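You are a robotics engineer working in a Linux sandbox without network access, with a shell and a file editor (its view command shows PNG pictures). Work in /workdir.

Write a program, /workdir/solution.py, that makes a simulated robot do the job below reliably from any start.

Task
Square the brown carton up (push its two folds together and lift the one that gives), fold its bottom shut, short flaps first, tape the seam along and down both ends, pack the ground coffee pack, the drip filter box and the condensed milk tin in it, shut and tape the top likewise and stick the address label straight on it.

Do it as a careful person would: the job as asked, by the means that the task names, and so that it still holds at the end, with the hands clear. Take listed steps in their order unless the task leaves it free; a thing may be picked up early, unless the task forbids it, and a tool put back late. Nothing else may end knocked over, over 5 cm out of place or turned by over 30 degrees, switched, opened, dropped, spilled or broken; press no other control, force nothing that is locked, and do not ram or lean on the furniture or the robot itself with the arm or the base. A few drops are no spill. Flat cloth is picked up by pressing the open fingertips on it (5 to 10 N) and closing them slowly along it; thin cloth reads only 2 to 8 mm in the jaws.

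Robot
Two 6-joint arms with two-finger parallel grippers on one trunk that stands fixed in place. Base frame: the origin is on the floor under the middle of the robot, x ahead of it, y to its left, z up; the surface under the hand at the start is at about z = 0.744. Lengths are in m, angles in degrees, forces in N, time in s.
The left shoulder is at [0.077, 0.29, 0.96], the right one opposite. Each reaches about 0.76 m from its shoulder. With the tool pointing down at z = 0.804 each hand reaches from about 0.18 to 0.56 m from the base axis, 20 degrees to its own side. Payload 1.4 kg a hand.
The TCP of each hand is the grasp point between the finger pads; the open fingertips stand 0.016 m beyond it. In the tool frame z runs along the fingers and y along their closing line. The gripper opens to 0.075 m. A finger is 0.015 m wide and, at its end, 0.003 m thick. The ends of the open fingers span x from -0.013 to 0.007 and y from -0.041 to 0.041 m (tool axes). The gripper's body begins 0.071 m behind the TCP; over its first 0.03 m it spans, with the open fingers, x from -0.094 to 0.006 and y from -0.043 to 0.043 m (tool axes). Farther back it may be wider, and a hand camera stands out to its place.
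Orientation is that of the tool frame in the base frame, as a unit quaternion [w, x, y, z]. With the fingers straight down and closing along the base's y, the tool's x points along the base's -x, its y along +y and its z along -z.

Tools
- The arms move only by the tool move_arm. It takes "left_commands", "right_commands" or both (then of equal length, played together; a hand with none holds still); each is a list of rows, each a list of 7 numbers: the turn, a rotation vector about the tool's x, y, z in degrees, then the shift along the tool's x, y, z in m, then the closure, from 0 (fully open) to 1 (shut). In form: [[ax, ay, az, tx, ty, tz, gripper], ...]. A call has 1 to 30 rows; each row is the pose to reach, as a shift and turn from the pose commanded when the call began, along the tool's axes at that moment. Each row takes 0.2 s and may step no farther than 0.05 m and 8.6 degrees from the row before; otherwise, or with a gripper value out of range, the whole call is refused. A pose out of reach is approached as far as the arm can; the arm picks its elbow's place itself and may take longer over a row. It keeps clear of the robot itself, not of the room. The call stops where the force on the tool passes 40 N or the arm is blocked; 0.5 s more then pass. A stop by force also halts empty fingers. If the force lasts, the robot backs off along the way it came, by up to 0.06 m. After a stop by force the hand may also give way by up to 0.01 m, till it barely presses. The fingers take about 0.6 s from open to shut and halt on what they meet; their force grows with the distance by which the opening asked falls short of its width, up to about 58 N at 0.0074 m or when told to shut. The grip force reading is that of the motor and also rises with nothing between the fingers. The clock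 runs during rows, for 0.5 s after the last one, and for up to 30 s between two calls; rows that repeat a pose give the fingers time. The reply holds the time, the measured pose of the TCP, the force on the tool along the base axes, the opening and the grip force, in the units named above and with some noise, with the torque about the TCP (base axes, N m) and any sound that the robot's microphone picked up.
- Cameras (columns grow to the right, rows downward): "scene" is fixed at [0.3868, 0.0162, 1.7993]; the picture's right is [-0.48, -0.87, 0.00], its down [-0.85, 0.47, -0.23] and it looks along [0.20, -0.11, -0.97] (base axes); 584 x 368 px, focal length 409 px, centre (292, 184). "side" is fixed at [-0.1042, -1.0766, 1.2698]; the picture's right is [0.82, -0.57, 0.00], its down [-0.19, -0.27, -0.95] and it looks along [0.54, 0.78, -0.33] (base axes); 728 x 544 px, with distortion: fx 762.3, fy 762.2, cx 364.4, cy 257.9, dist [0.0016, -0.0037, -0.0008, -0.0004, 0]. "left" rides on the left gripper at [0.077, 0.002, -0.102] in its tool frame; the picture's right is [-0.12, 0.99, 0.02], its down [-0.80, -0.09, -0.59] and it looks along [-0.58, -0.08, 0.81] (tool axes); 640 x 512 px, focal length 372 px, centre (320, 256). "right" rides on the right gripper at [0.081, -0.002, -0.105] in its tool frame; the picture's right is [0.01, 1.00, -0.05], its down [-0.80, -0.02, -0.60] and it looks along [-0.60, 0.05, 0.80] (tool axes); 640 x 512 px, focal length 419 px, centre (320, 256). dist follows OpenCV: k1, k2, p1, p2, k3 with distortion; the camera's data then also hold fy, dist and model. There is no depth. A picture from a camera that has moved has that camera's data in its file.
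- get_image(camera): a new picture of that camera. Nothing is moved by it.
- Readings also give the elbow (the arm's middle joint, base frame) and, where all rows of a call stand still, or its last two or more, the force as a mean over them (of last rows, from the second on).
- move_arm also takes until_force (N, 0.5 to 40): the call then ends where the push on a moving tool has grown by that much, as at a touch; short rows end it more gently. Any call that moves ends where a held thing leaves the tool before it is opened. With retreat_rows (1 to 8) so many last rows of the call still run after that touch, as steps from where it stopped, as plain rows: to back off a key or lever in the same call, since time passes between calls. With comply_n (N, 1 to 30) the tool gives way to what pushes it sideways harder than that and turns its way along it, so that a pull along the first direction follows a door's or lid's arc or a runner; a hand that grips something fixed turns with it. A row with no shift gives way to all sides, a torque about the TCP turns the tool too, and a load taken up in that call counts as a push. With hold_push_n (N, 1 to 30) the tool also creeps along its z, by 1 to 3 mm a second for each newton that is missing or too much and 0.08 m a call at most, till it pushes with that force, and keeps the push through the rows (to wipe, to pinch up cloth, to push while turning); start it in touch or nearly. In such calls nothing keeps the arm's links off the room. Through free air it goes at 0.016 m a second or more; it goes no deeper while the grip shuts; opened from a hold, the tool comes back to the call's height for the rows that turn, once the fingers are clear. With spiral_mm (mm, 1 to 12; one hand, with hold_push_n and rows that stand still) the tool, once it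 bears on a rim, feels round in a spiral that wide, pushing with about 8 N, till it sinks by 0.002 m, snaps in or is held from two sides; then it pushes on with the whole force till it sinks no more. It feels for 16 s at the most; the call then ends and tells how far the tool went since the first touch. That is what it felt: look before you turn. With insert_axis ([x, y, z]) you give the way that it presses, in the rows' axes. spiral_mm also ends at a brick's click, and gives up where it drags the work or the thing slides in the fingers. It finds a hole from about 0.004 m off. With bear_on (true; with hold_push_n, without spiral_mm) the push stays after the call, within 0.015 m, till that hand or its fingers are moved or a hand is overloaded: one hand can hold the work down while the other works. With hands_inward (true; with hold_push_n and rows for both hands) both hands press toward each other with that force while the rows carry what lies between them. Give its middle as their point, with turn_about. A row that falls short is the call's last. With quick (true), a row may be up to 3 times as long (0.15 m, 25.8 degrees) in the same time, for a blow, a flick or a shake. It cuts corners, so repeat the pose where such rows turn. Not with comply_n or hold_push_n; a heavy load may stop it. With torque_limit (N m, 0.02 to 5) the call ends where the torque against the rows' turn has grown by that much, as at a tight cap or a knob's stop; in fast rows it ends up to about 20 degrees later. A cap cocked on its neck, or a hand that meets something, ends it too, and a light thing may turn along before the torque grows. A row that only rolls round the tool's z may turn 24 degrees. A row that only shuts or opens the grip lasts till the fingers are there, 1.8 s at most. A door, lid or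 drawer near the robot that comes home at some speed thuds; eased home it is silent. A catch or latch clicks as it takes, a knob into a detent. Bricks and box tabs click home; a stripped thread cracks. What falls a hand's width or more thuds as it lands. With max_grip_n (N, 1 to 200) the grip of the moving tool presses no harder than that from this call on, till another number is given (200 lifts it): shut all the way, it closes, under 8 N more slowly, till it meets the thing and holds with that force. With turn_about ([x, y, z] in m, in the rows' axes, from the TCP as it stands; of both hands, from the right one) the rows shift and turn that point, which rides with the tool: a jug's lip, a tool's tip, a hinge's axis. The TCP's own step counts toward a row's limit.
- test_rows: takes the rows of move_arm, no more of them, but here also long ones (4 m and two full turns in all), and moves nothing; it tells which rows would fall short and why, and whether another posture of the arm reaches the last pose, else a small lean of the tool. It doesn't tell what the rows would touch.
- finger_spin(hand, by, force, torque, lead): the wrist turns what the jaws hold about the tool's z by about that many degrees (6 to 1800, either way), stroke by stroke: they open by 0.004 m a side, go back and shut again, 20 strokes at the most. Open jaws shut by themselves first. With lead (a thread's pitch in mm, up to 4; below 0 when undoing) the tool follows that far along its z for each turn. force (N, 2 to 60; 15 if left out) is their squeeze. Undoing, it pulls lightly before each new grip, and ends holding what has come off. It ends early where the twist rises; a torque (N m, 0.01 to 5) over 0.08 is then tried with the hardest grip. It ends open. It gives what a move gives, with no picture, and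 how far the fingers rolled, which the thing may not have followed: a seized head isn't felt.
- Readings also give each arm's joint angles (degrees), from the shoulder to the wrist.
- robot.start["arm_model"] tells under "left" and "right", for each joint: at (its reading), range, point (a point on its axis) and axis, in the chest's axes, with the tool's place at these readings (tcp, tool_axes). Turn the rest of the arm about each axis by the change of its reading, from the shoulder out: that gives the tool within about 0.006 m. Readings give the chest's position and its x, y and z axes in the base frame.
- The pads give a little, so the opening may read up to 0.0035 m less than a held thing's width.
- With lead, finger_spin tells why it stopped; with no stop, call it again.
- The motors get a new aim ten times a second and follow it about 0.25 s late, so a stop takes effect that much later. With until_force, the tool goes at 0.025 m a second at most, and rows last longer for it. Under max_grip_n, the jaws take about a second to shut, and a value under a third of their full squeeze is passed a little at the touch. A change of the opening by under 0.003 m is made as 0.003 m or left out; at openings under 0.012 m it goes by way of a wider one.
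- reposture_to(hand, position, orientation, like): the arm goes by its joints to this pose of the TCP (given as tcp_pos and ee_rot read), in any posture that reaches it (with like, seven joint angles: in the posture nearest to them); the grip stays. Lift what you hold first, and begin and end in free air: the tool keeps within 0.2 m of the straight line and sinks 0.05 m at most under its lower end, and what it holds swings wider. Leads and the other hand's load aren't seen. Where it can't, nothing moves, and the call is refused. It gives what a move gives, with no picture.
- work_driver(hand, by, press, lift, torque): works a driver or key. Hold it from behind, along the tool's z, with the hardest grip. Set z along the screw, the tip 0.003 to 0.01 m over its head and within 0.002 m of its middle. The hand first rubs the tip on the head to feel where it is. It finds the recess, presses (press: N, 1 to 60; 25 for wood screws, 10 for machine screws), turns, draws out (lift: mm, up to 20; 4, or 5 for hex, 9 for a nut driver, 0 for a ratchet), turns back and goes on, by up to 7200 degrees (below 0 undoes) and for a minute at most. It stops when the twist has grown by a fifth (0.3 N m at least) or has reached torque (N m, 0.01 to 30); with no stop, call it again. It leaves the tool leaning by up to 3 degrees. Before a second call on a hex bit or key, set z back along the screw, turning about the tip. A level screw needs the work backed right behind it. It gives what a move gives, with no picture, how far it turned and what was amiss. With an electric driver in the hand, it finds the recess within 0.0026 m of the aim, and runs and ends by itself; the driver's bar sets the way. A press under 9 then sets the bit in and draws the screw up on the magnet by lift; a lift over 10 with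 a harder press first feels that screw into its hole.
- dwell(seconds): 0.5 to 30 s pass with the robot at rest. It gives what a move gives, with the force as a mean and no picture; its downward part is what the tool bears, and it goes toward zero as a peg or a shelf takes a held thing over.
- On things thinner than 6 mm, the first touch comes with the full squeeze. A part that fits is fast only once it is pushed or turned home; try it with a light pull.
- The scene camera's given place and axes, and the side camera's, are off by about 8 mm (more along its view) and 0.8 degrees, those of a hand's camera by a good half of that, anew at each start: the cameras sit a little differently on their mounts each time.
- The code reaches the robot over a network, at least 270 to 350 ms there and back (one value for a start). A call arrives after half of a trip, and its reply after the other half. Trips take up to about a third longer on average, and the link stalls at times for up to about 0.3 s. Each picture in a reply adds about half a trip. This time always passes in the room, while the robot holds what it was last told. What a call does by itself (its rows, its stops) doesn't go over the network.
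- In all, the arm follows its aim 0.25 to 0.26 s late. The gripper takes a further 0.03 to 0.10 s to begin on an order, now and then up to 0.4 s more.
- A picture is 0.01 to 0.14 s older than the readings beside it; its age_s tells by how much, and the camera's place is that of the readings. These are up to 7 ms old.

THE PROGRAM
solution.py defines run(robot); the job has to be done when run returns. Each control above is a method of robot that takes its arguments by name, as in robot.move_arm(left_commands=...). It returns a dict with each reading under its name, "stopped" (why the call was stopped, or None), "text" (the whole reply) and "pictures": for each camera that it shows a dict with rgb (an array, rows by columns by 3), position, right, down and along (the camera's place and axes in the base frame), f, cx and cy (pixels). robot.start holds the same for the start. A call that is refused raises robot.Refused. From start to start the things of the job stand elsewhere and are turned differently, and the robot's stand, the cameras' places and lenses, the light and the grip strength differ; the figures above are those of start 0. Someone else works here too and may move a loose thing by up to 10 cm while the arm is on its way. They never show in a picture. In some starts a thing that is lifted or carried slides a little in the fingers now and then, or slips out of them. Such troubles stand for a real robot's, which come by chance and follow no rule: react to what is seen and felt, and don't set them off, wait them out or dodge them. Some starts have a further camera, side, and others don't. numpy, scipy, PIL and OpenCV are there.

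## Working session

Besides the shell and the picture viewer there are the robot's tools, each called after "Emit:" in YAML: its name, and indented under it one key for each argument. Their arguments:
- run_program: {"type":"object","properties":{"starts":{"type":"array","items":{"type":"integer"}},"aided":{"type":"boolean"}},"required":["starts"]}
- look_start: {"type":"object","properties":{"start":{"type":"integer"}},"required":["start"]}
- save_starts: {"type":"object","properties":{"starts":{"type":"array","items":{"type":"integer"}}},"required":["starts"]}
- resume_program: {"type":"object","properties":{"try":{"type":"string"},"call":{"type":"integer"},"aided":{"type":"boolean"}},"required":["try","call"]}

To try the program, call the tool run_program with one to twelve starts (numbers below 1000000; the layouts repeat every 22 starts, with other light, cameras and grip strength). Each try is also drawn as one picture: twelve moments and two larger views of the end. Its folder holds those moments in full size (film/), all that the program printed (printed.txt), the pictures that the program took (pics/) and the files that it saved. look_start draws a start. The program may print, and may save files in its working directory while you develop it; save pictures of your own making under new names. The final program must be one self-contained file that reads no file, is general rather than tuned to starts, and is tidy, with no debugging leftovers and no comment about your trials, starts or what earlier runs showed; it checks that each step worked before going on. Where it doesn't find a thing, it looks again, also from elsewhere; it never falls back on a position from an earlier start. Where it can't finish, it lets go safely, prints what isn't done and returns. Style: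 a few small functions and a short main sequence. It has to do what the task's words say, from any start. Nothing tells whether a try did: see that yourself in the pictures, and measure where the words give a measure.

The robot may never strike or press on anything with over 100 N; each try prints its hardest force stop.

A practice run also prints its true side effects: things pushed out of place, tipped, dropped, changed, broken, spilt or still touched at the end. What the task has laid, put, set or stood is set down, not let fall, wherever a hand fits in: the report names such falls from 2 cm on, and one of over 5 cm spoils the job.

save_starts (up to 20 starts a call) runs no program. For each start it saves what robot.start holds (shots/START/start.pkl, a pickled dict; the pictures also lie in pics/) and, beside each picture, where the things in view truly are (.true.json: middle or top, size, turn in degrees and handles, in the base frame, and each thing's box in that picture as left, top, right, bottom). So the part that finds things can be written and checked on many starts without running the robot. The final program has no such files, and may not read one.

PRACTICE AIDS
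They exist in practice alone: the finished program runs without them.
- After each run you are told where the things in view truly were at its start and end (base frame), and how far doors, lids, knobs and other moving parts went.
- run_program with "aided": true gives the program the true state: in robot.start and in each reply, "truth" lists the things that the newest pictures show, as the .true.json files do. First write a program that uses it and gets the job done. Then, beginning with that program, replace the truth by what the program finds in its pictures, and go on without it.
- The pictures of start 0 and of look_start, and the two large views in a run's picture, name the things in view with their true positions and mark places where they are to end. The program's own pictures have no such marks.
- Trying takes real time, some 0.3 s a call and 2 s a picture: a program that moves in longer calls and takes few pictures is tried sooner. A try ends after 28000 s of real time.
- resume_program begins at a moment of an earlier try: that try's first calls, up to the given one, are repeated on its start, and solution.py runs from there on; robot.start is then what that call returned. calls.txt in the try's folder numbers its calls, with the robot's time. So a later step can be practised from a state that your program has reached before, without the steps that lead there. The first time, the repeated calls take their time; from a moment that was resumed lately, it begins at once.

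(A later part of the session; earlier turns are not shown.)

View /workdir/pics/m.png

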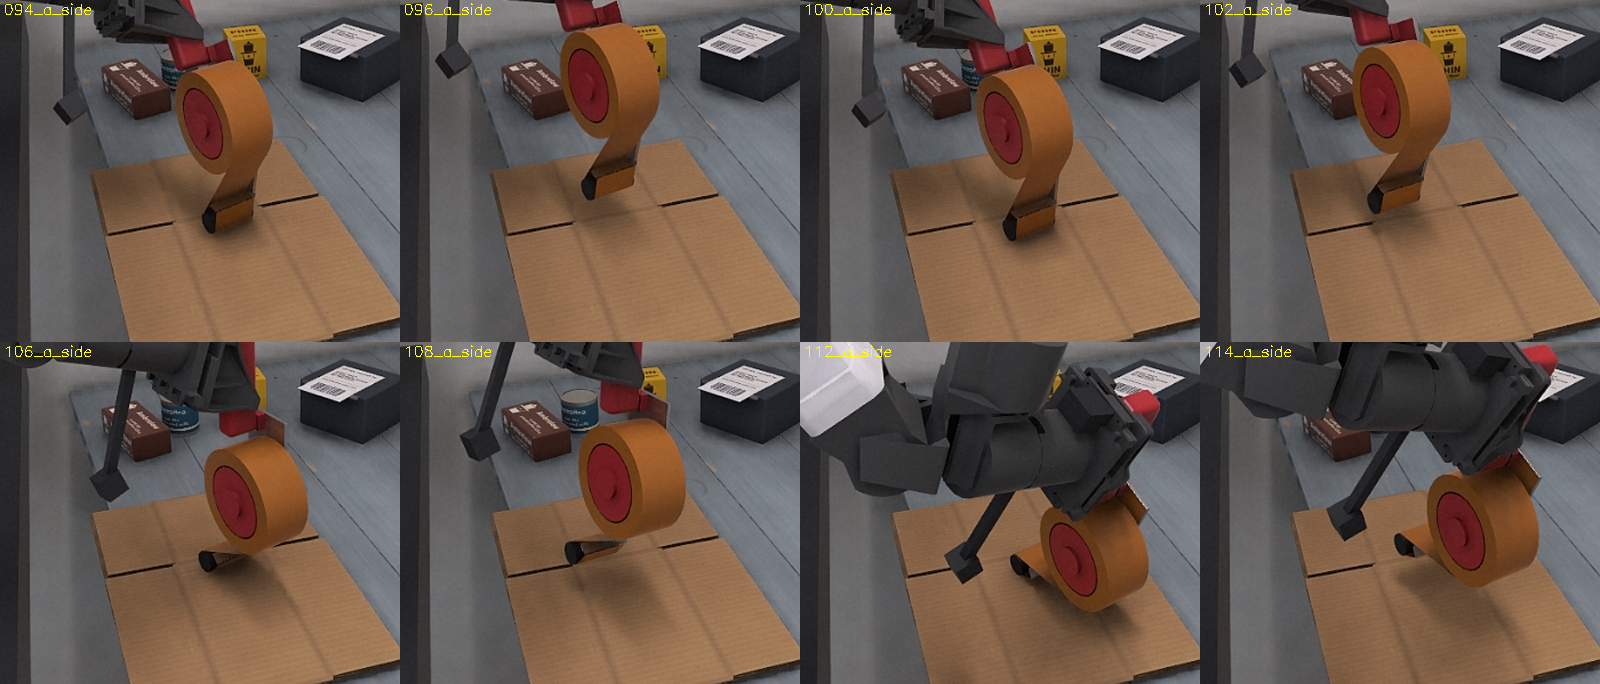

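```bash
cd /workdir && ls src dev runs | head -100
```

```text
dev:
__pycache__
b.sh
cal.pkl
cal1.py
cal1b.py
cal2.pkl
cal2.py
cal2_a.pkl
cal2b.py
cal3.py
cal4.py
cal5.py
cal_a.pkl
dry.py
exp.py
harness.py
lib.py
mont.py
s1.py
show.sh
sol.py
t1.py
t2.py
tips.py
util.py

runs:
003_start0
004_start0
005_start10
006_start16
007_start3
008_start18
008_start3
008_start9
009_start3
010_start18
010_start3
011_start18
012_start3
013_start3
014_start3
015_start3
016_start3
017_start3
018_start3
019_start3
020_start3
021_start3

src:
a_geometry.py
b_arm.py
c_pictures.py
d_calibrate.py
e_cell.py
```

```bash
cd /workdir && cat src/a_geometry.py src/b_arm.py
```

```text
"""Erects a flat carton, tapes its bottom, packs it, tapes its top and labels it."""
import cv2
import numpy as np
from scipy import ndimage
from scipy.optimize import least_squares
from scipy.spatial.transform import Rotation

# ---------------------------------------------------------------- geometry

X, Y, Z = np.eye(3)
DOWN = np.diag([-1.0, 1.0, -1.0])


class Failed(Exception):
    """A step could not be done."""


def unit(v):
    return np.asarray(v, float) / np.linalg.norm(v)


def turn(vector):
    """Rotation matrix of a rotation vector in degrees."""
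    return cv2.Rodrigues(np.radians(np.asarray(vector, float)))[0]


def turn_of(matrix):
    """Rotation vector, in degrees, of a rotation matrix."""
    return Rotation.from_matrix(matrix).as_rotvec(degrees=True)


def heading(v):
    return np.degrees(np.arctan2(v[1], v[0]))


def wrap(angle, period=360):
    return (angle + period / 2) % period - period / 2


def axes(z, x):
    """Orientation with the given z axis and its x axis as near to x as can be."""
    z = unit(z)
    x = unit(x - z * (z @ x))
    return np.stack([x, np.cross(z, x), z], 1)


class Pose:
    """A rigid placement; `@` chains placements, a call maps points."""

    def __init__(self, p=(0, 0, 0), R=np.eye(3)):
        self.p, self.R = np.array(p, float), np.array(R, float)

    def __matmul__(self, other):
        return Pose(self(other.p), self.R @ other.R)

    def __call__(self, points):
        return np.asarray(points, float) @ self.R.T + self.p

    def __add__(self, shift):
        return Pose(self.p + shift, self.R)

    def __sub__(self, shift):
        return Pose(self.p - shift, self.R)

    def inverse(self):
        return Pose(-self.p @ self.R, self.R.T)

    def toward(self, other, share):
        return Pose(self.p + share * (other.p - self.p), self.R @ turn(share * turn_of(self.R.T @ other.R)))

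    def distance(self, other):
        """Metres and degrees between two poses."""
        return np.linalg.norm(other.p - self.p), np.linalg.norm(turn_of(self.R.T @ other.R))

    def nudged(self, x):
        """Shifted by x[:3] millimetres and turned by x[3:] degrees along its own axes."""
        return self @ Pose(x[:3] / 1000, turn(x[3:6]))


def level(x, y, z, yaw):
    return Pose((x, y, z), turn(yaw * Z))


def placing(local, point, R):
    """The pose with orientation R that puts its own point `local` on `point`."""
    return Pose(point - R @ local, R)


# ---------------------------------------------------------------- arms

JOINT_LOW = np.array([-148, -88, 18, -88, 2, -118])
JOINT_HIGH = np.array([173, 118, 175, 88, 178, 118])
UPPER_ARM, FOREARM, WRIST = 0.264, np.array([0.245, 0, 0.06]), 0.074
HAND = np.array([0.044, 0, 0.1663])
STIFFNESS = np.array([160, 220, 190, 17, 15, 10])
OPENING, TIP = 0.075, 0.016
OPEN, SHUT = 0.0, 1.0


class Arm:
    """One arm. Poses are true ones: `error` maps them to and from what the motors read."""

    load = (0.0, np.zeros(3))  # weight of what is held, and its place in the tool's frame

    def __init__(self, robot, side):
        self.robot, self.side = robot, side
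        self.sign = 1 if side == "right" else -1
        self.shoulder = np.array([0.06, -0.3 * self.sign, 0.96])
        self.error = np.zeros(17)  # joint offsets 6, sag 2, shift 3, camera mount 6
        self.note(robot.start)
        self.command = self.aim = self.reading
        self.home = self.joints(self.reading)
        self.grip = OPEN
        self.mount = self.reading.inverse() @ Picture(robot.start["pictures"][side]).pose

    def note(self, reply):
        w, *xyz = reply[self.side + "_ee_rot"]
        self.reading = Pose(reply[self.side + "_tcp_pos"], Rotation.from_quat([*xyz, w]).as_matrix())
        self.force = np.array(reply[self.side + "_wrist_force"])
        self.gap = reply[self.side + "_finger_gap"]

    def chain(self, q):
        """Tool pose, joint places and joint axes at joint angles q."""
        s = self.sign
        R = turn(s * q[0] * Z)
        across, shoulder = R[:, 1], self.shoulder + 0.02 * R[:, 0]
        R = R @ turn(q[1] * Y)
        elbow = shoulder + UPPER_ARM * R[:, 2]
        R = R @ turn((q[2] - 90) * Y)
        pitch = elbow + R @ FOREARM
        R = R @ turn(q[3] * Y)
        wrist, yaw_axis = pitch + WRIST * R[:, 0], -s * R[:, 2]
        R = R @ turn(s * (90 - q[4]) * Z) @ turn(s * q[5] * X) @ turn(90 * Y)
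        return (Pose(wrist + R @ HAND, R), np.array([self.shoulder, shoulder, elbow, pitch, wrist, wrist]),
                np.array([s * Z, across, across, across, yaw_axis, s * R[:, 2]]))

    def joints(self, pose):
        """Joint angles for a tool pose; beyond reach they leave their ranges."""
        wrist = pose(-HAND) - self.shoulder
        swing = heading(wrist)
        M = turn(-swing * Z) @ pose.R @ turn(-90 * Y)
        pitch = np.arctan2(-M[2, 0], M[0, 0])
        out, up = np.hypot(*wrist[:2]) - 0.02 - WRIST * np.cos(pitch), wrist[2] + WRIST * np.sin(pitch)
        fore = np.linalg.norm(FOREARM)
        cosine = (out ** 2 + up ** 2 - UPPER_ARM ** 2 - fore ** 2) / (2 * UPPER_ARM * fore)
        bend = np.arccos(np.clip(cosine, -1, 1)) - max(cosine - 1, 0)
        lean = np.arctan2(out, up) - np.arctan2(fore * np.sin(bend), UPPER_ARM + fore * np.cos(bend))
        elbow = bend + np.arctan2(FOREARM[2], FOREARM[0])
        return np.degrees([np.radians(self.sign * swing), lean, elbow, pitch + np.pi / 2 - lean - elbow,
                           np.pi / 2 - self.sign * np.arcsin(np.clip(M[1, 0], -1, 1)),
                           self.sign * np.arctan2(-M[1, 2], M[1, 1])])

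    def true_pose(self, q):
        """Where the tool is when the motors read q."""
        pose, places, directions = self.chain(q)
        centres = np.array([(places[1] + places[2]) / 2, (places[2] + places[3]) / 2,
                            places[4] - 0.05 * self.sign * directions[4], places[4] + 0.066 * pose.R[:, 2]])
        borne = np.triu(np.ones((4, 4))) * [14.4, 9.6, 4.6, 8.8]
        levers = borne @ centres - borne.sum(1)[:, None] * places[1:5]
        torques = levers[:, 0] * directions[1:5, 1] - levers[:, 1] * directions[1:5, 0]
        bent = q + self.error[:6] + np.r_[0, self.error[6:8].repeat(2) * torques, 0]
        shift = self.error[8:11] / 1000
        jacobian = np.r_[np.cross(directions, pose.p - places).T, directions.T]
        effort = np.degrees(np.linalg.norm(np.linalg.solve(jacobian + 1e-9 * np.eye(6), np.r_[shift, 0, 0, 0])))
        return self.chain(bent)[0] + shift * (14 / max(effort, 14)) ** 2

    def solve(self, pose):
        """Motor angles that bring the tool to a true pose."""
        wanted = self.joints(pose)
        q = wanted
        for _ in range(4):
            q = np.clip(q, JOINT_LOW - 3, JOINT_HIGH + 3)
            q = q + wanted - self.joints(self.true_pose(q))
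        return q

    def margin(self, *poses):
        """Degrees left to the nearest joint limit over these poses."""
        q = np.array([self.solve(pose) for pose in poses])
        return min((q - JOINT_LOW).min(), (JOINT_HIGH - q).min())

    @property
    def pose(self):
        return self.true_pose(self.joints(self.reading))

    def swing(self, q):
        """Poses along a straight line in joint space from the present aim to q."""
        start = self.joints(self.command)
        count = int(np.abs(q - start).max() / 20) + 1
        return [self.true_pose(start + (q - start) * (k + 1) / count) for k in range(count)]

    def camera_pose(self, picture):
        """True pose of the hand camera that took this picture."""
        q = self.joints(picture.told @ self.mount.inverse())
        return (self.true_pose(q) @ self.mount).nudged(self.error[11:])

    def look(self):
        picture = Picture(self.robot.get_image(camera=self.side)["pictures"][self.side])
        picture.pose = self.camera_pose(picture)
        return picture

    def go(self, *steps, **options):
        return move({self: steps}, **options)

    def fly(self, pose, *steps, **options):
        """Goes to a pose in free air by the shortest way of the joints, then through the steps."""
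        return self.go(*self.swing(self.solve(pose))[:-1], pose, *steps, **options)

    def pointing(self, point, lean, camera):
        """Tool orientation that leans from straight down away from the shoulder, its camera side toward `camera`."""
        outward = unit((point - self.shoulder) * [1, 1, 0])
        return turn(lean * np.cross(outward, Z)) @ axes(-Z, camera)

    def bend(self, q, force, point):
        """Degrees that the soft joints have to be led by to press with a force at a point of the tool."""
        pose, places, directions = self.chain(q)
        return np.degrees(np.cross(directions, pose(point) - places) @ force / STIFFNESS)

    def pressing(self, pose, force, point=TIP * Z):
        """The aim that presses with this force when the tool is held at `pose`."""
        q = self.joints(pose)
        return self.chain(q + self.bend(q, force, point))[0]

    def order(self, pose):
        """The pose to command for a true one, the load allowed for."""
        q = np.clip(self.solve(pose), JOINT_LOW, JOINT_HIGH)
        weight, point = self.load
        return self.chain(np.clip(q + self.bend(q, weight * Z, point), JOINT_LOW, JOINT_HIGH))[0]

    def settle(self, pose, within=0.0015):
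        """Goes to a pose and makes up for the way the soft joints fall short of it."""
        self.go(pose)
        for _ in range(3):
            short = pose.p - self.pose.p
            if np.linalg.norm(short) < within or np.linalg.norm(self.aim.p + short - pose.p) > 0.025:
                break
            self.go(self.aim + 0.8 * short, self.grip)


def plan_rows(ways, speed, spin):
    """Splits the arms' steps (poses, or closures of the grip) into rows of equal number."""
    now = {arm: (arm.aim, arm.grip) for arm in ways}
    rows = []
    for index in range(max(map(len, ways.values()))):
        goal, count = dict(now), 1
        for arm, steps in ways.items():
            step = steps[index] if index < len(steps) else now[arm][0]
            if isinstance(step, Pose):
                goal[arm] = (step, now[arm][1])
                metres, degrees = now[arm][0].distance(step)
                count = max(count, int(np.ceil(max(metres / speed, degrees / spin) / 0.2 - 1e-6)))
            else:
                goal[arm] = (now[arm][0], step)
        rows += [{arm: (now[arm][0].toward(goal[arm][0], (k + 1) / count), goal[arm][1]) for arm in ways}
                 for k in range(count)]
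        now = goal
    return rows


def move(ways, speed=0.18, spin=36, **options):
    """Moves arms through their steps together; tells whether they got to the end unstopped."""
    rows = plan_rows(ways, speed, spin)
    for first in range(0, len(rows), 30):
        batch, commands, ends = rows[first:first + 30], {}, {}
        for arm in ways:
            commands[arm.side + "_commands"], ends[arm] = [], arm.command
            for row in batch:
                wanted = arm.order(row[arm][0])
                metres, degrees = ends[arm].distance(wanted)
                ends[arm] = ends[arm].toward(wanted, 1 / max(1, metres / 0.049, degrees / 8.4))
                step = arm.command.inverse() @ ends[arm]
                commands[arm.side + "_commands"].append(np.r_[turn_of(step.R), step.p, row[arm][1]].tolist())
        reply = arm.robot.move_arm(**commands, **options)
        stopped = bool(reply["stopped"]) or "out of reach" in reply["text"]
        for arm in ways:
            arm.note(reply)
            arm.grip = batch[-1][arm][1]
            arm.command, arm.aim = (arm.reading, arm.pose) if stopped else (ends[arm], batch[-1][arm][0])
        if stopped:
            return False
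    return True
```

```bash
cd /workdir && cat src/c_pictures.py src/d_calibrate.py src/e_cell.py
```

```text
# ---------------------------------------------------------------- pictures

class Picture:
    """A picture with its camera: `told` is the pose in its data, `pose` the corrected one."""

    def __init__(self, data):
        self.rgb = cv2.GaussianBlur(np.float32(data["rgb"]), (0, 0), 0.8) + 4
        R = Rotation.from_matrix(np.stack([data["right"], data["down"], data["along"]], 1)).as_matrix()
        self.told = self.pose = Pose(data["position"], R)
        self.f, self.centre = data["f"], np.array([data["cx"], data["cy"]]) - 0.5
        self.hidden = np.zeros(self.rgb.shape[:2], np.uint8)

    def project(self, points, pose=None):
        seen = (pose or self.pose).inverse()(points)
        return seen[..., :2] / np.maximum(seen[..., 2:], 0.02) * self.f + self.centre

    def rays(self, pixels):
        """Directions, in the camera's axes, through these pixels."""
        flat = (np.asarray(pixels) - self.centre) / self.f
        return np.concatenate([flat, np.ones_like(flat[..., :1])], -1)

    def sample(self, image, points):
        """The image's values where it shows a grid of points; nan outside the picture."""
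        pixels = np.float32(self.project(points))
        return cv2.remap(np.float32(image), pixels[..., 0], pixels[..., 1], cv2.INTER_LINEAR, borderValue=[np.nan] * 3)

    def cover(self, solids, grow=0):
        """Mask of what convex solids, each given by its corners, cover in the picture."""
        mask = np.zeros(self.rgb.shape[:2], np.uint8)
        for corners in solids:
            if self.pose.inverse()(corners)[:, 2].max() > 0.02:
                cv2.fillConvexPoly(mask, cv2.convexHull(np.int32(self.project(corners).round())), 1)
        return cv2.dilate(mask, np.ones((2 * grow + 1,) * 2))

    def tints(self):
        """Warmth (red over blue) and greenness of each pixel, against the grey of the room."""
        red, green, blue = np.log(self.rgb).transpose(2, 0, 1)
        warm, lime = red - blue, green - (red + blue) / 2
        grey = warm < np.percentile(warm, 10) + 0.25
        return warm - np.median(warm[grey]), lime - np.median(lime[grey])

    def cardness(self):
        """High on brown card, low on grey; nan on strong colours and behind the arms."""
        warm, lime = self.tints()
        vivid = np.uint8((warm > 0.95) | (lime > 0.2) | (lime < -0.12))
        vivid = cv2.dilate(cv2.morphologyEx(vivid, cv2.MORPH_OPEN, np.ones((5, 5))), np.ones((7, 7)))
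        return np.where(vivid | self.hidden, np.nan, self.rgb[..., 0] * (1 - np.exp(-warm)))


def find_edges(picture, image, points, along, outward, reach):
    """Pixels within `reach` of a model's edge points where the image falls most steeply outward."""
    at = picture.project(points)
    tangent = picture.project(points + 1e-3 * along) - at
    normal = np.c_[tangent[:, 1], -tangent[:, 0]] / np.linalg.norm(tangent, axis=1)[:, None]
    normal *= np.sign((normal * (picture.project(points + 1e-3 * outward) - at)).sum(1))[:, None]
    steps = np.arange(-reach, reach + 0.1, 0.5)
    lines = at[:, None] + normal[:, None] * steps[:, None]
    values = ndimage.map_coordinates(image, [lines[..., 1], lines[..., 0]], order=1, cval=np.nan)
    fall = np.nan_to_num(values[:, :-2] - values[:, 2:])
    best = np.clip(fall.argmax(1), 1, fall.shape[1] - 2)
    before, peak, after = (fall[np.arange(len(at)), best + k] for k in (-1, 0, 1))
    found = (peak > 3) & (before > 0) & (after > 0) & (peak >= np.maximum(before, after))
    offset = steps[best + 1] + 0.25 * (before - after) / np.minimum(before - 2 * peak + after, -1e-6)
    return found, (at + normal * offset[:, None])[found], normal[found]


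def box_corners(x, y, z):
    return np.array([(a, b, c) for a in x for b in y for c in z], float)


def hand_solids(pose, gap):
    """The fingers, body and camera of a hand as convex solids."""
    half = gap / 2
    finger = np.r_[box_corners((-0.013, 0.007), (half, half + 0.004), (TIP,)),
                   box_corners((-0.075, 0.007), (half, half + 0.032), (-0.071,))]
    return [pose(part) for part in (finger, finger * [1, -1, 1],
                                    box_corners((-0.094, 0.007), (-0.05 - half, 0.05 + half), (-0.071, -0.1)),
                                    box_corners((-0.08, -0.008), (-0.036, 0.036), (-0.1, -0.2)),
                                    box_corners((0.0, 0.105), (-0.016, 0.016), (-0.098, -0.135)))]


def arm_solids(arm):
    _, places, directions = arm.chain(arm.joints(arm.pose))
    places[5] -= 0.075 * arm.sign * directions[4]  # the wrist's motor stands out
    cube = box_corners(*[(-0.04, 0.04)] * 3)
    return hand_solids(arm.pose, arm.gap) + [np.r_[a + cube, b + cube] for a, b in zip(places[1:], places[2:])]


def ground_grid(z, step=0.003):
    """Points of the level plane at height z over the whole workplace."""
    x, y = np.meshgrid(np.arange(0.0, 0.95, step), np.arange(-0.8, 0.55, step), indexing="ij")
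    return np.stack([x, y, np.full_like(x, z)], -1)


# ---------------------------------------------------------------- calibration on the flat carton

FLAT_MIDDLE = np.array([0.0755, 0, 0.0127])


def flat_outline():
    """Points on the flat carton's upper edges, the ways along and out of them; the slots come last.

    The frame lies on the table under the middle of the lower long wall, x toward the fold that lifts.
    """
    edges = [((-0.111, -0.045), (-0.111, 0.045), -X, 8), ((0.262, -0.048), (0.262, 0.048), X, 8)]
    for s in (1, -1):
        edges += [((-0.107, s * 0.1232), (0.037, s * 0.1232), s * Y, 14),
                  ((0.043, s * 0.1267), (0.258, s * 0.1267), s * Y, 20),
                  ((-0.1071, s * 0.05), (-0.1071, s * 0.123), -X, 8), ((0.2581, s * 0.053), (0.2581, s * 0.126), X, 8)]
    edges += [((x, s * 0.056), (x, s * 0.123), out, 6) for s in (1, -1) for x, out in ((0.0374, X), (0.0429, -X))]
    flat = np.concatenate([np.linspace(a, b, count + 2)[1:-1] for a, b, _, count in edges])
    outward = np.concatenate([[out] * count for _, _, out, count in edges])
    return np.c_[flat, np.interp(flat[:, 0], [-0.11, 0.04], [0.0075, 0.0127])], np.cross(outward, Z), outward


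def match_flat(picture, carton, reaches, leeway):
    """Fits the camera's pose to the flat carton; returns the matched points, pixels and normals."""
    points, along, outward = flat_outline()
    image, start, x = picture.cardness(), picture.pose, np.zeros(6)
    for reach in reaches:
        use = slice(None if reach * np.linalg.norm(start.p - carton.p) / picture.f < 0.004 else -24)
        found, pixels, normals = find_edges(picture, image, carton(points[use]), along[use] @ carton.R.T,
                                            outward[use] @ carton.R.T, reach)
        model = points[use][found]

        def misfit(x):
            return np.r_[((picture.project(carton(model), start.nudged(x)) - pixels) * normals).sum(1),
                         x / np.repeat(leeway, 3) * reach / 6]

        fit = least_squares(misfit, x, loss="cauchy", f_scale=reach / 5, max_nfev=20)
        x, picture.pose = fit.x, start.nudged(fit.x)
    good = np.abs(fit.fun[:-6]) < 1.2
    return model[good], pixels[good], normals[good]


def find_flat(picture, table):
    """Rough pose of the flat carton in the scene picture."""
    step = 0.003
    grid = ground_grid(table + FLAT_MIDDLE[2], step)
    warm, lime = picture.tints()
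    card = np.where(picture.hidden, 0, np.where((np.abs(warm - 0.58) < 0.25) & (np.abs(lime - 0.03) < 0.11), 1, -1))
    card = np.nan_to_num(picture.sample(card, grid))
    u, v = np.mgrid[-85:86, -85:86] * step
    best = (-np.inf,)
    for yaw in range(-180, 0, 4):
        along, across = np.abs(np.stack([u, v], -1) @ turn(yaw * Z)[:2, :2]).transpose(2, 0, 1)
        beyond = np.maximum(along - 0.183, across - 0.125)
        kernel = np.float32(beyond < 0) - ((beyond >= 0) & (beyond < 0.02))
        score = cv2.filter2D(card, -1, kernel / np.abs(kernel).sum(), borderType=cv2.BORDER_CONSTANT)
        best = max(best, (score.max(), yaw, *grid.reshape(-1, 3)[score.argmax(), :2]))
    if best[0] < 0.35:
        raise Failed("the flat carton was not found")

    def slot_darkness(pose):
        x, y = np.meshgrid(np.arange(0.022, 0.058, 0.002), np.r_[-0.11:-0.06:0.005, 0.06:0.11:0.005])
        shade = picture.sample(np.where(picture.hidden, np.nan, picture.rgb[..., 0]),
                               pose(np.stack([x, y, 0 * x + FLAT_MIDDLE[2]], -1)))
        return np.nansum(np.median(shade, 1) - shade.min(1))

    _, yaw, x, y = best
    return max((level(x, y, table, yaw + half) @ Pose(-FLAT_MIDDLE * X) for half in (0, 180)), key=slot_darkness)


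def carton_seen(picture, guess, reaches, leeway):
    """Pose of the flat carton as this picture's camera has it, and the matches behind it."""
    camera = picture.pose
    matches = match_flat(picture, guess, reaches, leeway)
    seen, picture.pose = camera @ picture.pose.inverse() @ guess, camera
    middle = seen(FLAT_MIDDLE)
    return level(*middle, heading(seen.R[:, 0])) @ Pose(-FLAT_MIDDLE), matches


def viewpoints(arm, carton, count):
    """Joint angles, as unlike as can be, from which the hand camera sees the flat carton."""
    random, middle, found = np.random.default_rng(0), carton(FLAT_MIDDLE), []
    for _ in range(4000):
        R = turn(random.uniform(-100, 100) * Z) @ turn(random.uniform(-55, 35) * Y) @ turn(random.uniform(-40, 40) * X) @ DOWN
        pose = Pose(middle - R @ (unit([-0.55, 0, 0.83]) * random.uniform(0.33, 0.42) + arm.mount.p), R)
        q, parts = arm.joints(pose), pose([[0, 0, 0], [0.1, 0, -0.12], [-0.09, 0, -0.08], [-0.045, 0, -0.2]])
        if (min((q - JOINT_LOW).min(), (JOINT_HIGH - q).min()) > 12 and 30 < q[4] < 150 and q[2] > 55
                and parts[:, 2].min() > middle[2] + 0.14 and parts[:, 0].min() > 0.2 and parts[:, 1].max() < 0.28
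                and ((parts - middle)[:, :2] @ unit(middle[:2])).max() < 0.08):
            found.append(q)
    found = np.array(found)
    chosen = [found[np.abs(found - found.mean(0)).sum(1).argmin()]]
    while len(chosen) < count:
        apart = np.linalg.norm((found[:, None] - np.array(chosen)) * [1, 1, 1, 1, 1, 0.6], axis=2).min(1)
        chosen.append(found[apart.argmax()])
    return sorted(chosen, key=lambda q: q[5])


FINGER_ENDS = np.array([[0.0055, -0.0392, TIP], [0.0055, 0.0392, TIP]])


def find_fingertips(arm, pictures):
    """Pixels of the open fingers' ends: the one place that never shows card."""
    card = np.max([picture.rgb[..., 0] - picture.rgb[..., 2] for picture in pictures], 0)
    tips = []
    for end, root in zip(*(pictures[0].project(FINGER_ENDS + shift, arm.mount) for shift in (0 * Z, -0.01 * Z))):
        patch = cv2.resize(cv2.getRectSubPix(card, (91, 91), tuple(end)), None, fx=4, fy=4)
        low, high = np.percentile(patch, [3, 70])
        labels, _ = ndimage.label(patch < (low + high) / 2)
        finger = np.argwhere(labels == np.bincount(labels[labels > 0]).argmax())[:, ::-1]
        forward = finger @ unit(end - root)
        tips.append(end + (finger[forward > forward.max() - 8].mean(0) + 0.5) / 4 - 45.5)
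    return np.array(tips)


def fit_errors(arms, views, tips, scene, carton):
    """Fits both arms' errors, the scene camera's and the carton's pose to all matched pictures."""
    spread = np.array([1.2, 1.2, 1.2, 4, 3, 3, 0.2, 0.6, 25, 25, 25, 3, 3, 8, 0.5, 0.5, 0.5])
    usual = np.eye(17)[7]

    def off(picture, camera, placed, model, pixels, normals):
        return 0.25 * ((picture.project(placed(model), camera) - pixels) * normals).sum(1)

    def misfit(x):
        placed = carton.nudged(np.r_[x[:3], 0, 0, x[3]])
        parts = [off(scene[0], scene[0].told.nudged(x[4:10]), placed, *scene[1]) * 4,
                 x[4:10] / [5, 5, 12, 0.6, 0.6, 0.6]]
        for arm, error in zip(arms, x[10:].reshape(2, -1)):
            arm.error = error
            parts += [off(picture, arm.camera_pose(picture), placed, *matches) for picture, matches in views[arm]]
            parts += [(error - usual) / spread, (arm.true_pose(arm.home).p - arm.chain(arm.home)[0].p) / 0.008,
                      2 * (views[arm][0][0].project(FINGER_ENDS, arm.mount.nudged(error[11:])) - tips[arm]).ravel()]
        return np.concatenate(parts)

    fit = least_squares(misfit, np.zeros(44), x_scale="jac", max_nfev=6)
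    fit = least_squares(misfit, fit.x, x_scale="jac", loss="soft_l1", max_nfev=12)
    if np.median(np.abs(misfit(fit.x))) > 0.6:
        raise Failed("the cameras and arms could not be matched up")
    return carton.nudged(np.r_[fit.x[:3], 0, 0, fit.x[3]]), fit.x[4:10]


# ---------------------------------------------------------------- the workplace

PARK = {"left": np.array([2, -35, 100, 80, 90, 0.0]), "right": np.array([-20, -35, 100, 80, 90, 0.0])}


class Cell:
    """The robot and what it knows of its workplace."""

    def __init__(self, robot):
        self.robot = robot
        self.arms = self.left, self.right = Arm(robot, "left"), Arm(robot, "right")
        self.scene_error = np.zeros(6)
        self.table = 0.74
        self.carton = None

    def park(self, *arms):
        move({arm: arm.swing(PARK[arm.side]) for arm in arms or self.arms})

    def look(self, arm=None):
        """A picture from an arm's camera, or else from the scene camera, with the arms masked."""
        if arm:
            picture = arm.look()
            solids = arm_solids(arm)[:3] + arm_solids(self.left if arm is self.right else self.right)
        else:
            picture = Picture(self.robot.get_image(camera="scene")["pictures"]["scene"])
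            picture.pose = picture.told.nudged(self.scene_error)
            solids = arm_solids(self.left) + arm_solids(self.right)
        picture.hidden = picture.cover(solids, 3)
        return picture


def calibrate(cell):
    """Finds the flat carton and, with it as a target, the errors of the arms and cameras."""
    cell.park()
    scene = cell.look()
    carton = find_flat(scene, cell.table)
    scene_matches = match_flat(scene, carton, (6, 4, 3), (15, 1))
    views, tips = {}, {}
    for arm in cell.arms:
        pictures = []
        for q in viewpoints(arm, carton, 9):
            arm.go(*arm.swing(q), OPEN, OPEN)
            pictures.append(cell.look(arm))
        cell.park(arm)
        tips[arm] = find_fingertips(arm, pictures)
        for picture in pictures:
            picture.hidden = cv2.dilate(picture.hidden, np.ones((31, 31)))
        matched = [(picture, match_flat(picture, carton, (70, 45, 25, 12, 6, 4, 3), (20, 4))) for picture in pictures]
        views[arm] = [view for view in matched if len(view[1][0]) > 45]
        if len(views[arm]) < 4:
            raise Failed("the hand cameras did not make out the carton")
    cell.carton, cell.scene_error = fit_errors(cell.arms, views, tips, (scene, scene_matches), carton)
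    cell.table = cell.carton.p[2]
```

```bash
cd /workdir && cat dev/harness.py dev/b.sh dev/show.sh dev/dry.py dev/exp.py dev/util.py; cat solution.py
```

```text
"""dev only: logging proxy, checkpoints"""
import pickle,glob,os,sys,time,numpy as np,cv2
np.set_printoptions(precision=3,suppress=True,linewidth=200)
def I(v): return ','.join(str(int(round(x))) for x in v)
LOG=[None]
def log(*a):
    with open('log.txt','a') as f: print(*a,file=f)
class Proxy:
    def __init__(s,robot):
        s.r=robot; s.start=robot.start; s.Refused=robot.Refused; s.n=0; s.T={}; s.cell=None; s.tag='p'; s.gauge=None; s.seen={}
        s.upd(robot.start)
    def upd(s,r):
        for t in r.get('truth',[]): s.T[t['name']]=t; s.seen[t['name']]=s.n
    def __getattr__(s,name):
        if name.startswith('__'): raise AttributeError(name)
        def f(**kw):
            s.save(s.n); s.n+=1; r=getattr(s.r,name)(**kw); s.upd(r)
            if name=='get_image':
                c=kw['camera']; p=r['pictures'][c]; fn=f'{s.n:03d}_{s.tag}_{c}'
                cv2.imwrite(fn+'.png',p['rgb'][...,::-1])
                pickle.dump(dict({k:v for k,v in p.items() if k!='rgb'},T=dict(s.T),cell=s.dump()),open(fn+'.pkl','wb'))
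            else:
                L=[]
                for a in (s.cell.arms if s.cell else []):
                    h=a.side
                    if h+'_tcp_pos' in r:
                        a.note(r); e=''
                        if h+'_commands' in kw:
                            row=kw[h+'_commands'][-1]; from sol import turn,turn_of
                            e=f"d={I((a.reading.p-a.command(row[3:6]))*1000)}/{np.linalg.norm(turn_of((a.command.R@turn(row[:3])).T@a.reading.R)):.0f}"
                            if not r['stopped']:
                                with open('stiff.txt','a') as fh: print(a.sign,*a.joints(a.command@type(a.command)(row[3:6],turn(row[:3]))),*a.joints(a.reading),*a.force,*r.get(h+'_torque',[0,0,0]),file=fh)
                        if e or name!='move_arm' or np.linalg.norm(a.force)>7: L.append(f"{h[0]} {I(a.pose.p*1000)} {e} F={I(a.force)} g={a.gap*1000:.0f}")
                extra=[l for l in r['text'].split('\n') if l and not l.startswith(('time_s','left_','right_','chest','left joints allow','right joints allow','stops so far'))]
                log(f"#{s.n}",' | '.join(L),*[x[:90] for x in extra])
            return r
        return f
    def dump(s):
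        c=s.cell
        if c is None: return None
        for o in (c,*c.arms): o.robot=None
        b=pickle.dumps(c)
        for o in (c,*c.arms): o.robot=s
        return b
    def save(s,name):
        os.makedirs('st',exist_ok=True); pickle.dump(dict(cell=s.dump(),n=s.n,T=s.T,gauge=s.gauge),open(f'st/state_{name}.pkl','wb'))
    def mark(s,name): s.save(name); s.save(s.n); log('MARK',name,s.n)
    def snap(s,tag,*cams):
        s.tag=tag
        for c in cams or ('side',):
            try: s.get_image(camera=c)
            except s.Refused: pass
        s.tag='p'; log('  ',tag,s.carton())
    def carton(s):
        T=s.T; c=T.get('brown carton')
        if c is None: return ''
        return f"[{I(np.array(c['centre'])*1000)} yaw {c['yaw']:.0f} tilt {c['tilt']}{'' if s.seen['brown carton']==s.n else ' old'}] "+' '.join(''.join(w[0] for w in k.split()[2:])+f"={t['now']:.0f}" for k,t in sorted(T.items()) if 'now' in t and abs(t['now'])>1 and s.seen.get(k)==s.n and 'back wall' not in k and not('right wall' in k and s.seen.get('brown carton left wall')==s.n))
def begin(robot,state=None):
    import sol
    p=Proxy(robot)
    if state:
        run,name=state; d=pickle.load(open(sorted(glob.glob(f'/workdir/runs/{run}*/**/state_{name}.pkl',recursive=True))[-1],'rb'))
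        p.cell=pickle.loads(d['cell']); p.n=d['n']; p.T={**d['T'],**p.T}; p.gauge=d['gauge']; p.seen={k:0 for k in p.T}
        for o in (p.cell,*p.cell.arms): o.robot=p
    else: p.cell=sol.Cell(p)
    return p,p.cell
def loadpic(f):
    import sol
    d=pickle.load(open(f,'rb')); d['rgb']=cv2.imread(f[:-4]+'.png')[...,::-1]; cell=pickle.loads(d['cell']); cam=f[:-4].split('_')[-1]
    class R:
        def get_image(s,camera): return {'pictures':{camera:d}}
    for o in (cell,*cell.arms): o.robot=R()
    return (sol.Picture(d) if cam=='side' else cell.look({'left':cell.left,'right':cell.right}.get(cam))),cell,d['T']
def flat_pose(p,c):
    import sol; from util import flat_truth
    t=p.T['brown carton']; return sol.level(*t['centre'][:2],c.table,t['yaw'])
def hold(p,arm,pose,force=(0,0,0),n=1):
    pass
#!/bin/bash
# build dev/sol.py from src; with stdin text -> experiment solution.py
cd /workdir; cat src/*.py > dev/sol.py
if [ "$1" = x ]; then { echo "import sys; sys.path.insert(0,'/workdir/dev')"; echo "for m in ('sol','harness','exp'): sys.modules.pop(m,None)"; echo "from sol import *"; echo "from harness import *"; cat; } > solution.py; fi
#!/bin/bash
# show.sh cols width pats : log + montage of the newest run
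cd /workdir; r=$(ls runs | tail -1); echo $r; cat runs/$r/log.txt; [ -n "$1" ] && python3 dev/mont.py $r "$@" >/dev/null
"""runs solution.py against an ideal arm; reports reach problems"""
import sys,os,runpy,numpy as np
os.makedirs('/tmp/dry',exist_ok=True); os.chdir('/tmp/dry'); open('log.txt','w')
g=runpy.run_path('/workdir/solution.py'); import harness,sol
from sol import *
P=[]; ob=harness.begin
def begin(r,state=None):
    p,c=ob(r,state); P.append(p); p.dry=True; return p,c
g['run'].__globals__['begin']=begin
class Fake:
    start={}
    class Refused(Exception): pass
    def get_image(s,camera): raise s.Refused()
    def dwell(s,**k): return s.move_arm()
    def move_arm(s,**kw):
        r=dict(stopped=None,text='')
        for a in P[0].cell.arms:
            rows=kw.get(a.side+'_commands')
            if rows:
                Q=np.array([a.joints(a.command@Pose(x[3:6],turn(x[:3]))) for x in rows]); m=np.minimum(Q-JOINT_LOW,JOINT_HIGH-Q)
                if m.min()<0.5: print('LIMIT call',P[0].n,a.side,'rows',np.where(m.min(1)<.5)[0][[0,-1]],'of',len(rows),'joint',np.where(m.min(0)<.5)[0])
                low=min(np.concatenate(hand_solids(a.true_pose(q),0.075*(1-x[6]))[2:])[:,2].min() for q,x in zip(Q,rows))-P[0].cell.table
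                if low<0.005: print('LOW call',P[0].n,a.side,round(low,3))
            t=a.command@Pose(rows[-1][3:6],turn(rows[-1][:3])) if rows else a.command
            x=Rotation.from_matrix(t.R).as_quat()
            r.update({a.side+'_tcp_pos':t.p,a.side+'_ee_rot':[x[3],*x[:3]],a.side+'_wrist_force':[0,0,0],a.side+'_finger_gap':0.075*(1-rows[-1][6]) if rows else a.gap})
        return r
g['run'](Fake()); print('dry ok',P[0].n)
from sol import *
def grip(beta,u=-0.2,w=0,f=1): b=np.radians(beta); return Pose([u,0.032,w],axes([np.sin(b),0,-np.cos(b)],-f*X))
def gun(P,d,l): l=np.radians(l); u=-np.cos(l)*Z-np.sin(l)*d; v=-d*np.cos(l)+Z*np.sin(l); return Pose(P,np.stack([u,v,np.cross(u,v)],1))
import pickle, json, numpy as np, cv2
def load(s):
    d=pickle.load(open(f'/workdir/shots/{s}/start.pkl','rb'))
    seen={}
    for c in d['pictures']:
        for t in json.load(open(f'/workdir/shots/{s}/pics/000_{c}.true.json'))['things']: seen[t['name']]=t
    return d,seen
def proj(p,P):
    D=np.asarray(P,float)-np.array(p['position'])
    z=D@np.array(p['along'])
    return np.stack([p['cx']+p['f']*(D@np.array(p['right']))/z, p['cy']+p.get('fy',p['f'])*(D@np.array(p['down']))/z],-1)
def ortho(p,z,x0=0.0,x1=1.0,y0=-0.8,y1=0.6,res=0.003):
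    xs=np.arange(x1,x0,-res); ys=np.arange(y1,y0,-res)
    X,Y=np.meshgrid(xs,ys,indexing='ij')
    uv=proj(p,np.stack([X,Y,np.full_like(X,z)],-1)).astype(np.float32)
    return cv2.remap(p['rgb'],uv[...,0],uv[...,1],cv2.INTER_LINEAR)
def rect(p,c,yaw,half=(0.2,0.12),res=0.0005,grid=0.02,ex=None,ey=None):
    """top view about c: image right = u (yaw), image up = v"""
    a=np.radians(yaw); u=np.array([np.cos(a),np.sin(a),0]); v=np.array([-np.sin(a),np.cos(a),0])
    if ex is not None: u,v=ex,ey
    us=np.arange(-half[0],half[0],res); vs=np.arange(half[1],-half[1],-res)
    U,V=np.meshgrid(us,vs)
    uv=proj(p,np.asarray(c)+U[...,None]*u+V[...,None]*v).astype(np.float32)
    im=cv2.remap(p['rgb'],uv[...,0],uv[...,1],cv2.INTER_CUBIC)[...,::-1].copy()
    if grid:
        for i in range(-30,31):
            for j in range(-30,31):
                cv2.circle(im,(int((i*grid+half[0])/res),int((half[1]-j*grid)/res)),3 if i%5==0 and j%5==0 else 1,(0,255,0),-1)
    return im
def pk(run,pat):
    import glob
    return pickle.load(open(sorted(glob.glob(f'/workdir/runs/{run}*/{pat}.pkl'))[-1],'rb'))
def flat_truth(T):
    c=T['brown carton']; return np.array([*c['centre'][:2],c['foot_top_z'][0]]),c['yaw']
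def flat_truth(T):
    c=T['brown carton inside']; a=np.radians(c['yaw'])
    if 'brown carton' in T: return np.array([*T['brown carton']['centre'][:2],T['brown carton']['foot_top_z'][0]]),c['yaw']
    return np.array(c['top'])+[-0.0445*np.sin(a),0.0445*np.cos(a),-0.078],c['yaw']
import sys; sys.path.insert(0,'/workdir/dev')
for m in ('sol','harness','exp'): sys.modules.pop(m,None)
from sol import *
from harness import *
from exp import *
def run(robot):
    p,c=begin(robot,('020','end')); C=flat_pose(p,c); L,R=c.arms; H=c.H
    R.load=(4.0,H.inverse()([-0.105,0.045,0])); ro=H.inverse().p
    d=turn(110*Z)@X; S=C([0.105,0.025,0.0127+0.0125])
    for l,F in ((30,7),(30,13),(0,8),(-30,8)):
        R.go(gun(S+0.04*Z,d,l)@H,gun(S+0.02*Z,d,l)@H); g=R.pose@H.inverse(); log(l,F,I((g.p-S)*1000),g.R[:,2])
        R.go(gun(S,d,l)@H,R.pressing(gun(S,d,l)@H,-F*Z,ro),speed=0.03); g=R.pose@H.inverse(); log(I((g.p-S)*1000),g.R[:,2],p.T['red tape gun']['tilt'])
        R.go(R.aim+0.05*d,speed=0.03); log(I(((R.pose@H.inverse()).p-S)*1000)); p.snap('a')
        R.go(R.aim+0.06*Z,speed=0.05); p.snap('a')
    p.mark('end')
```

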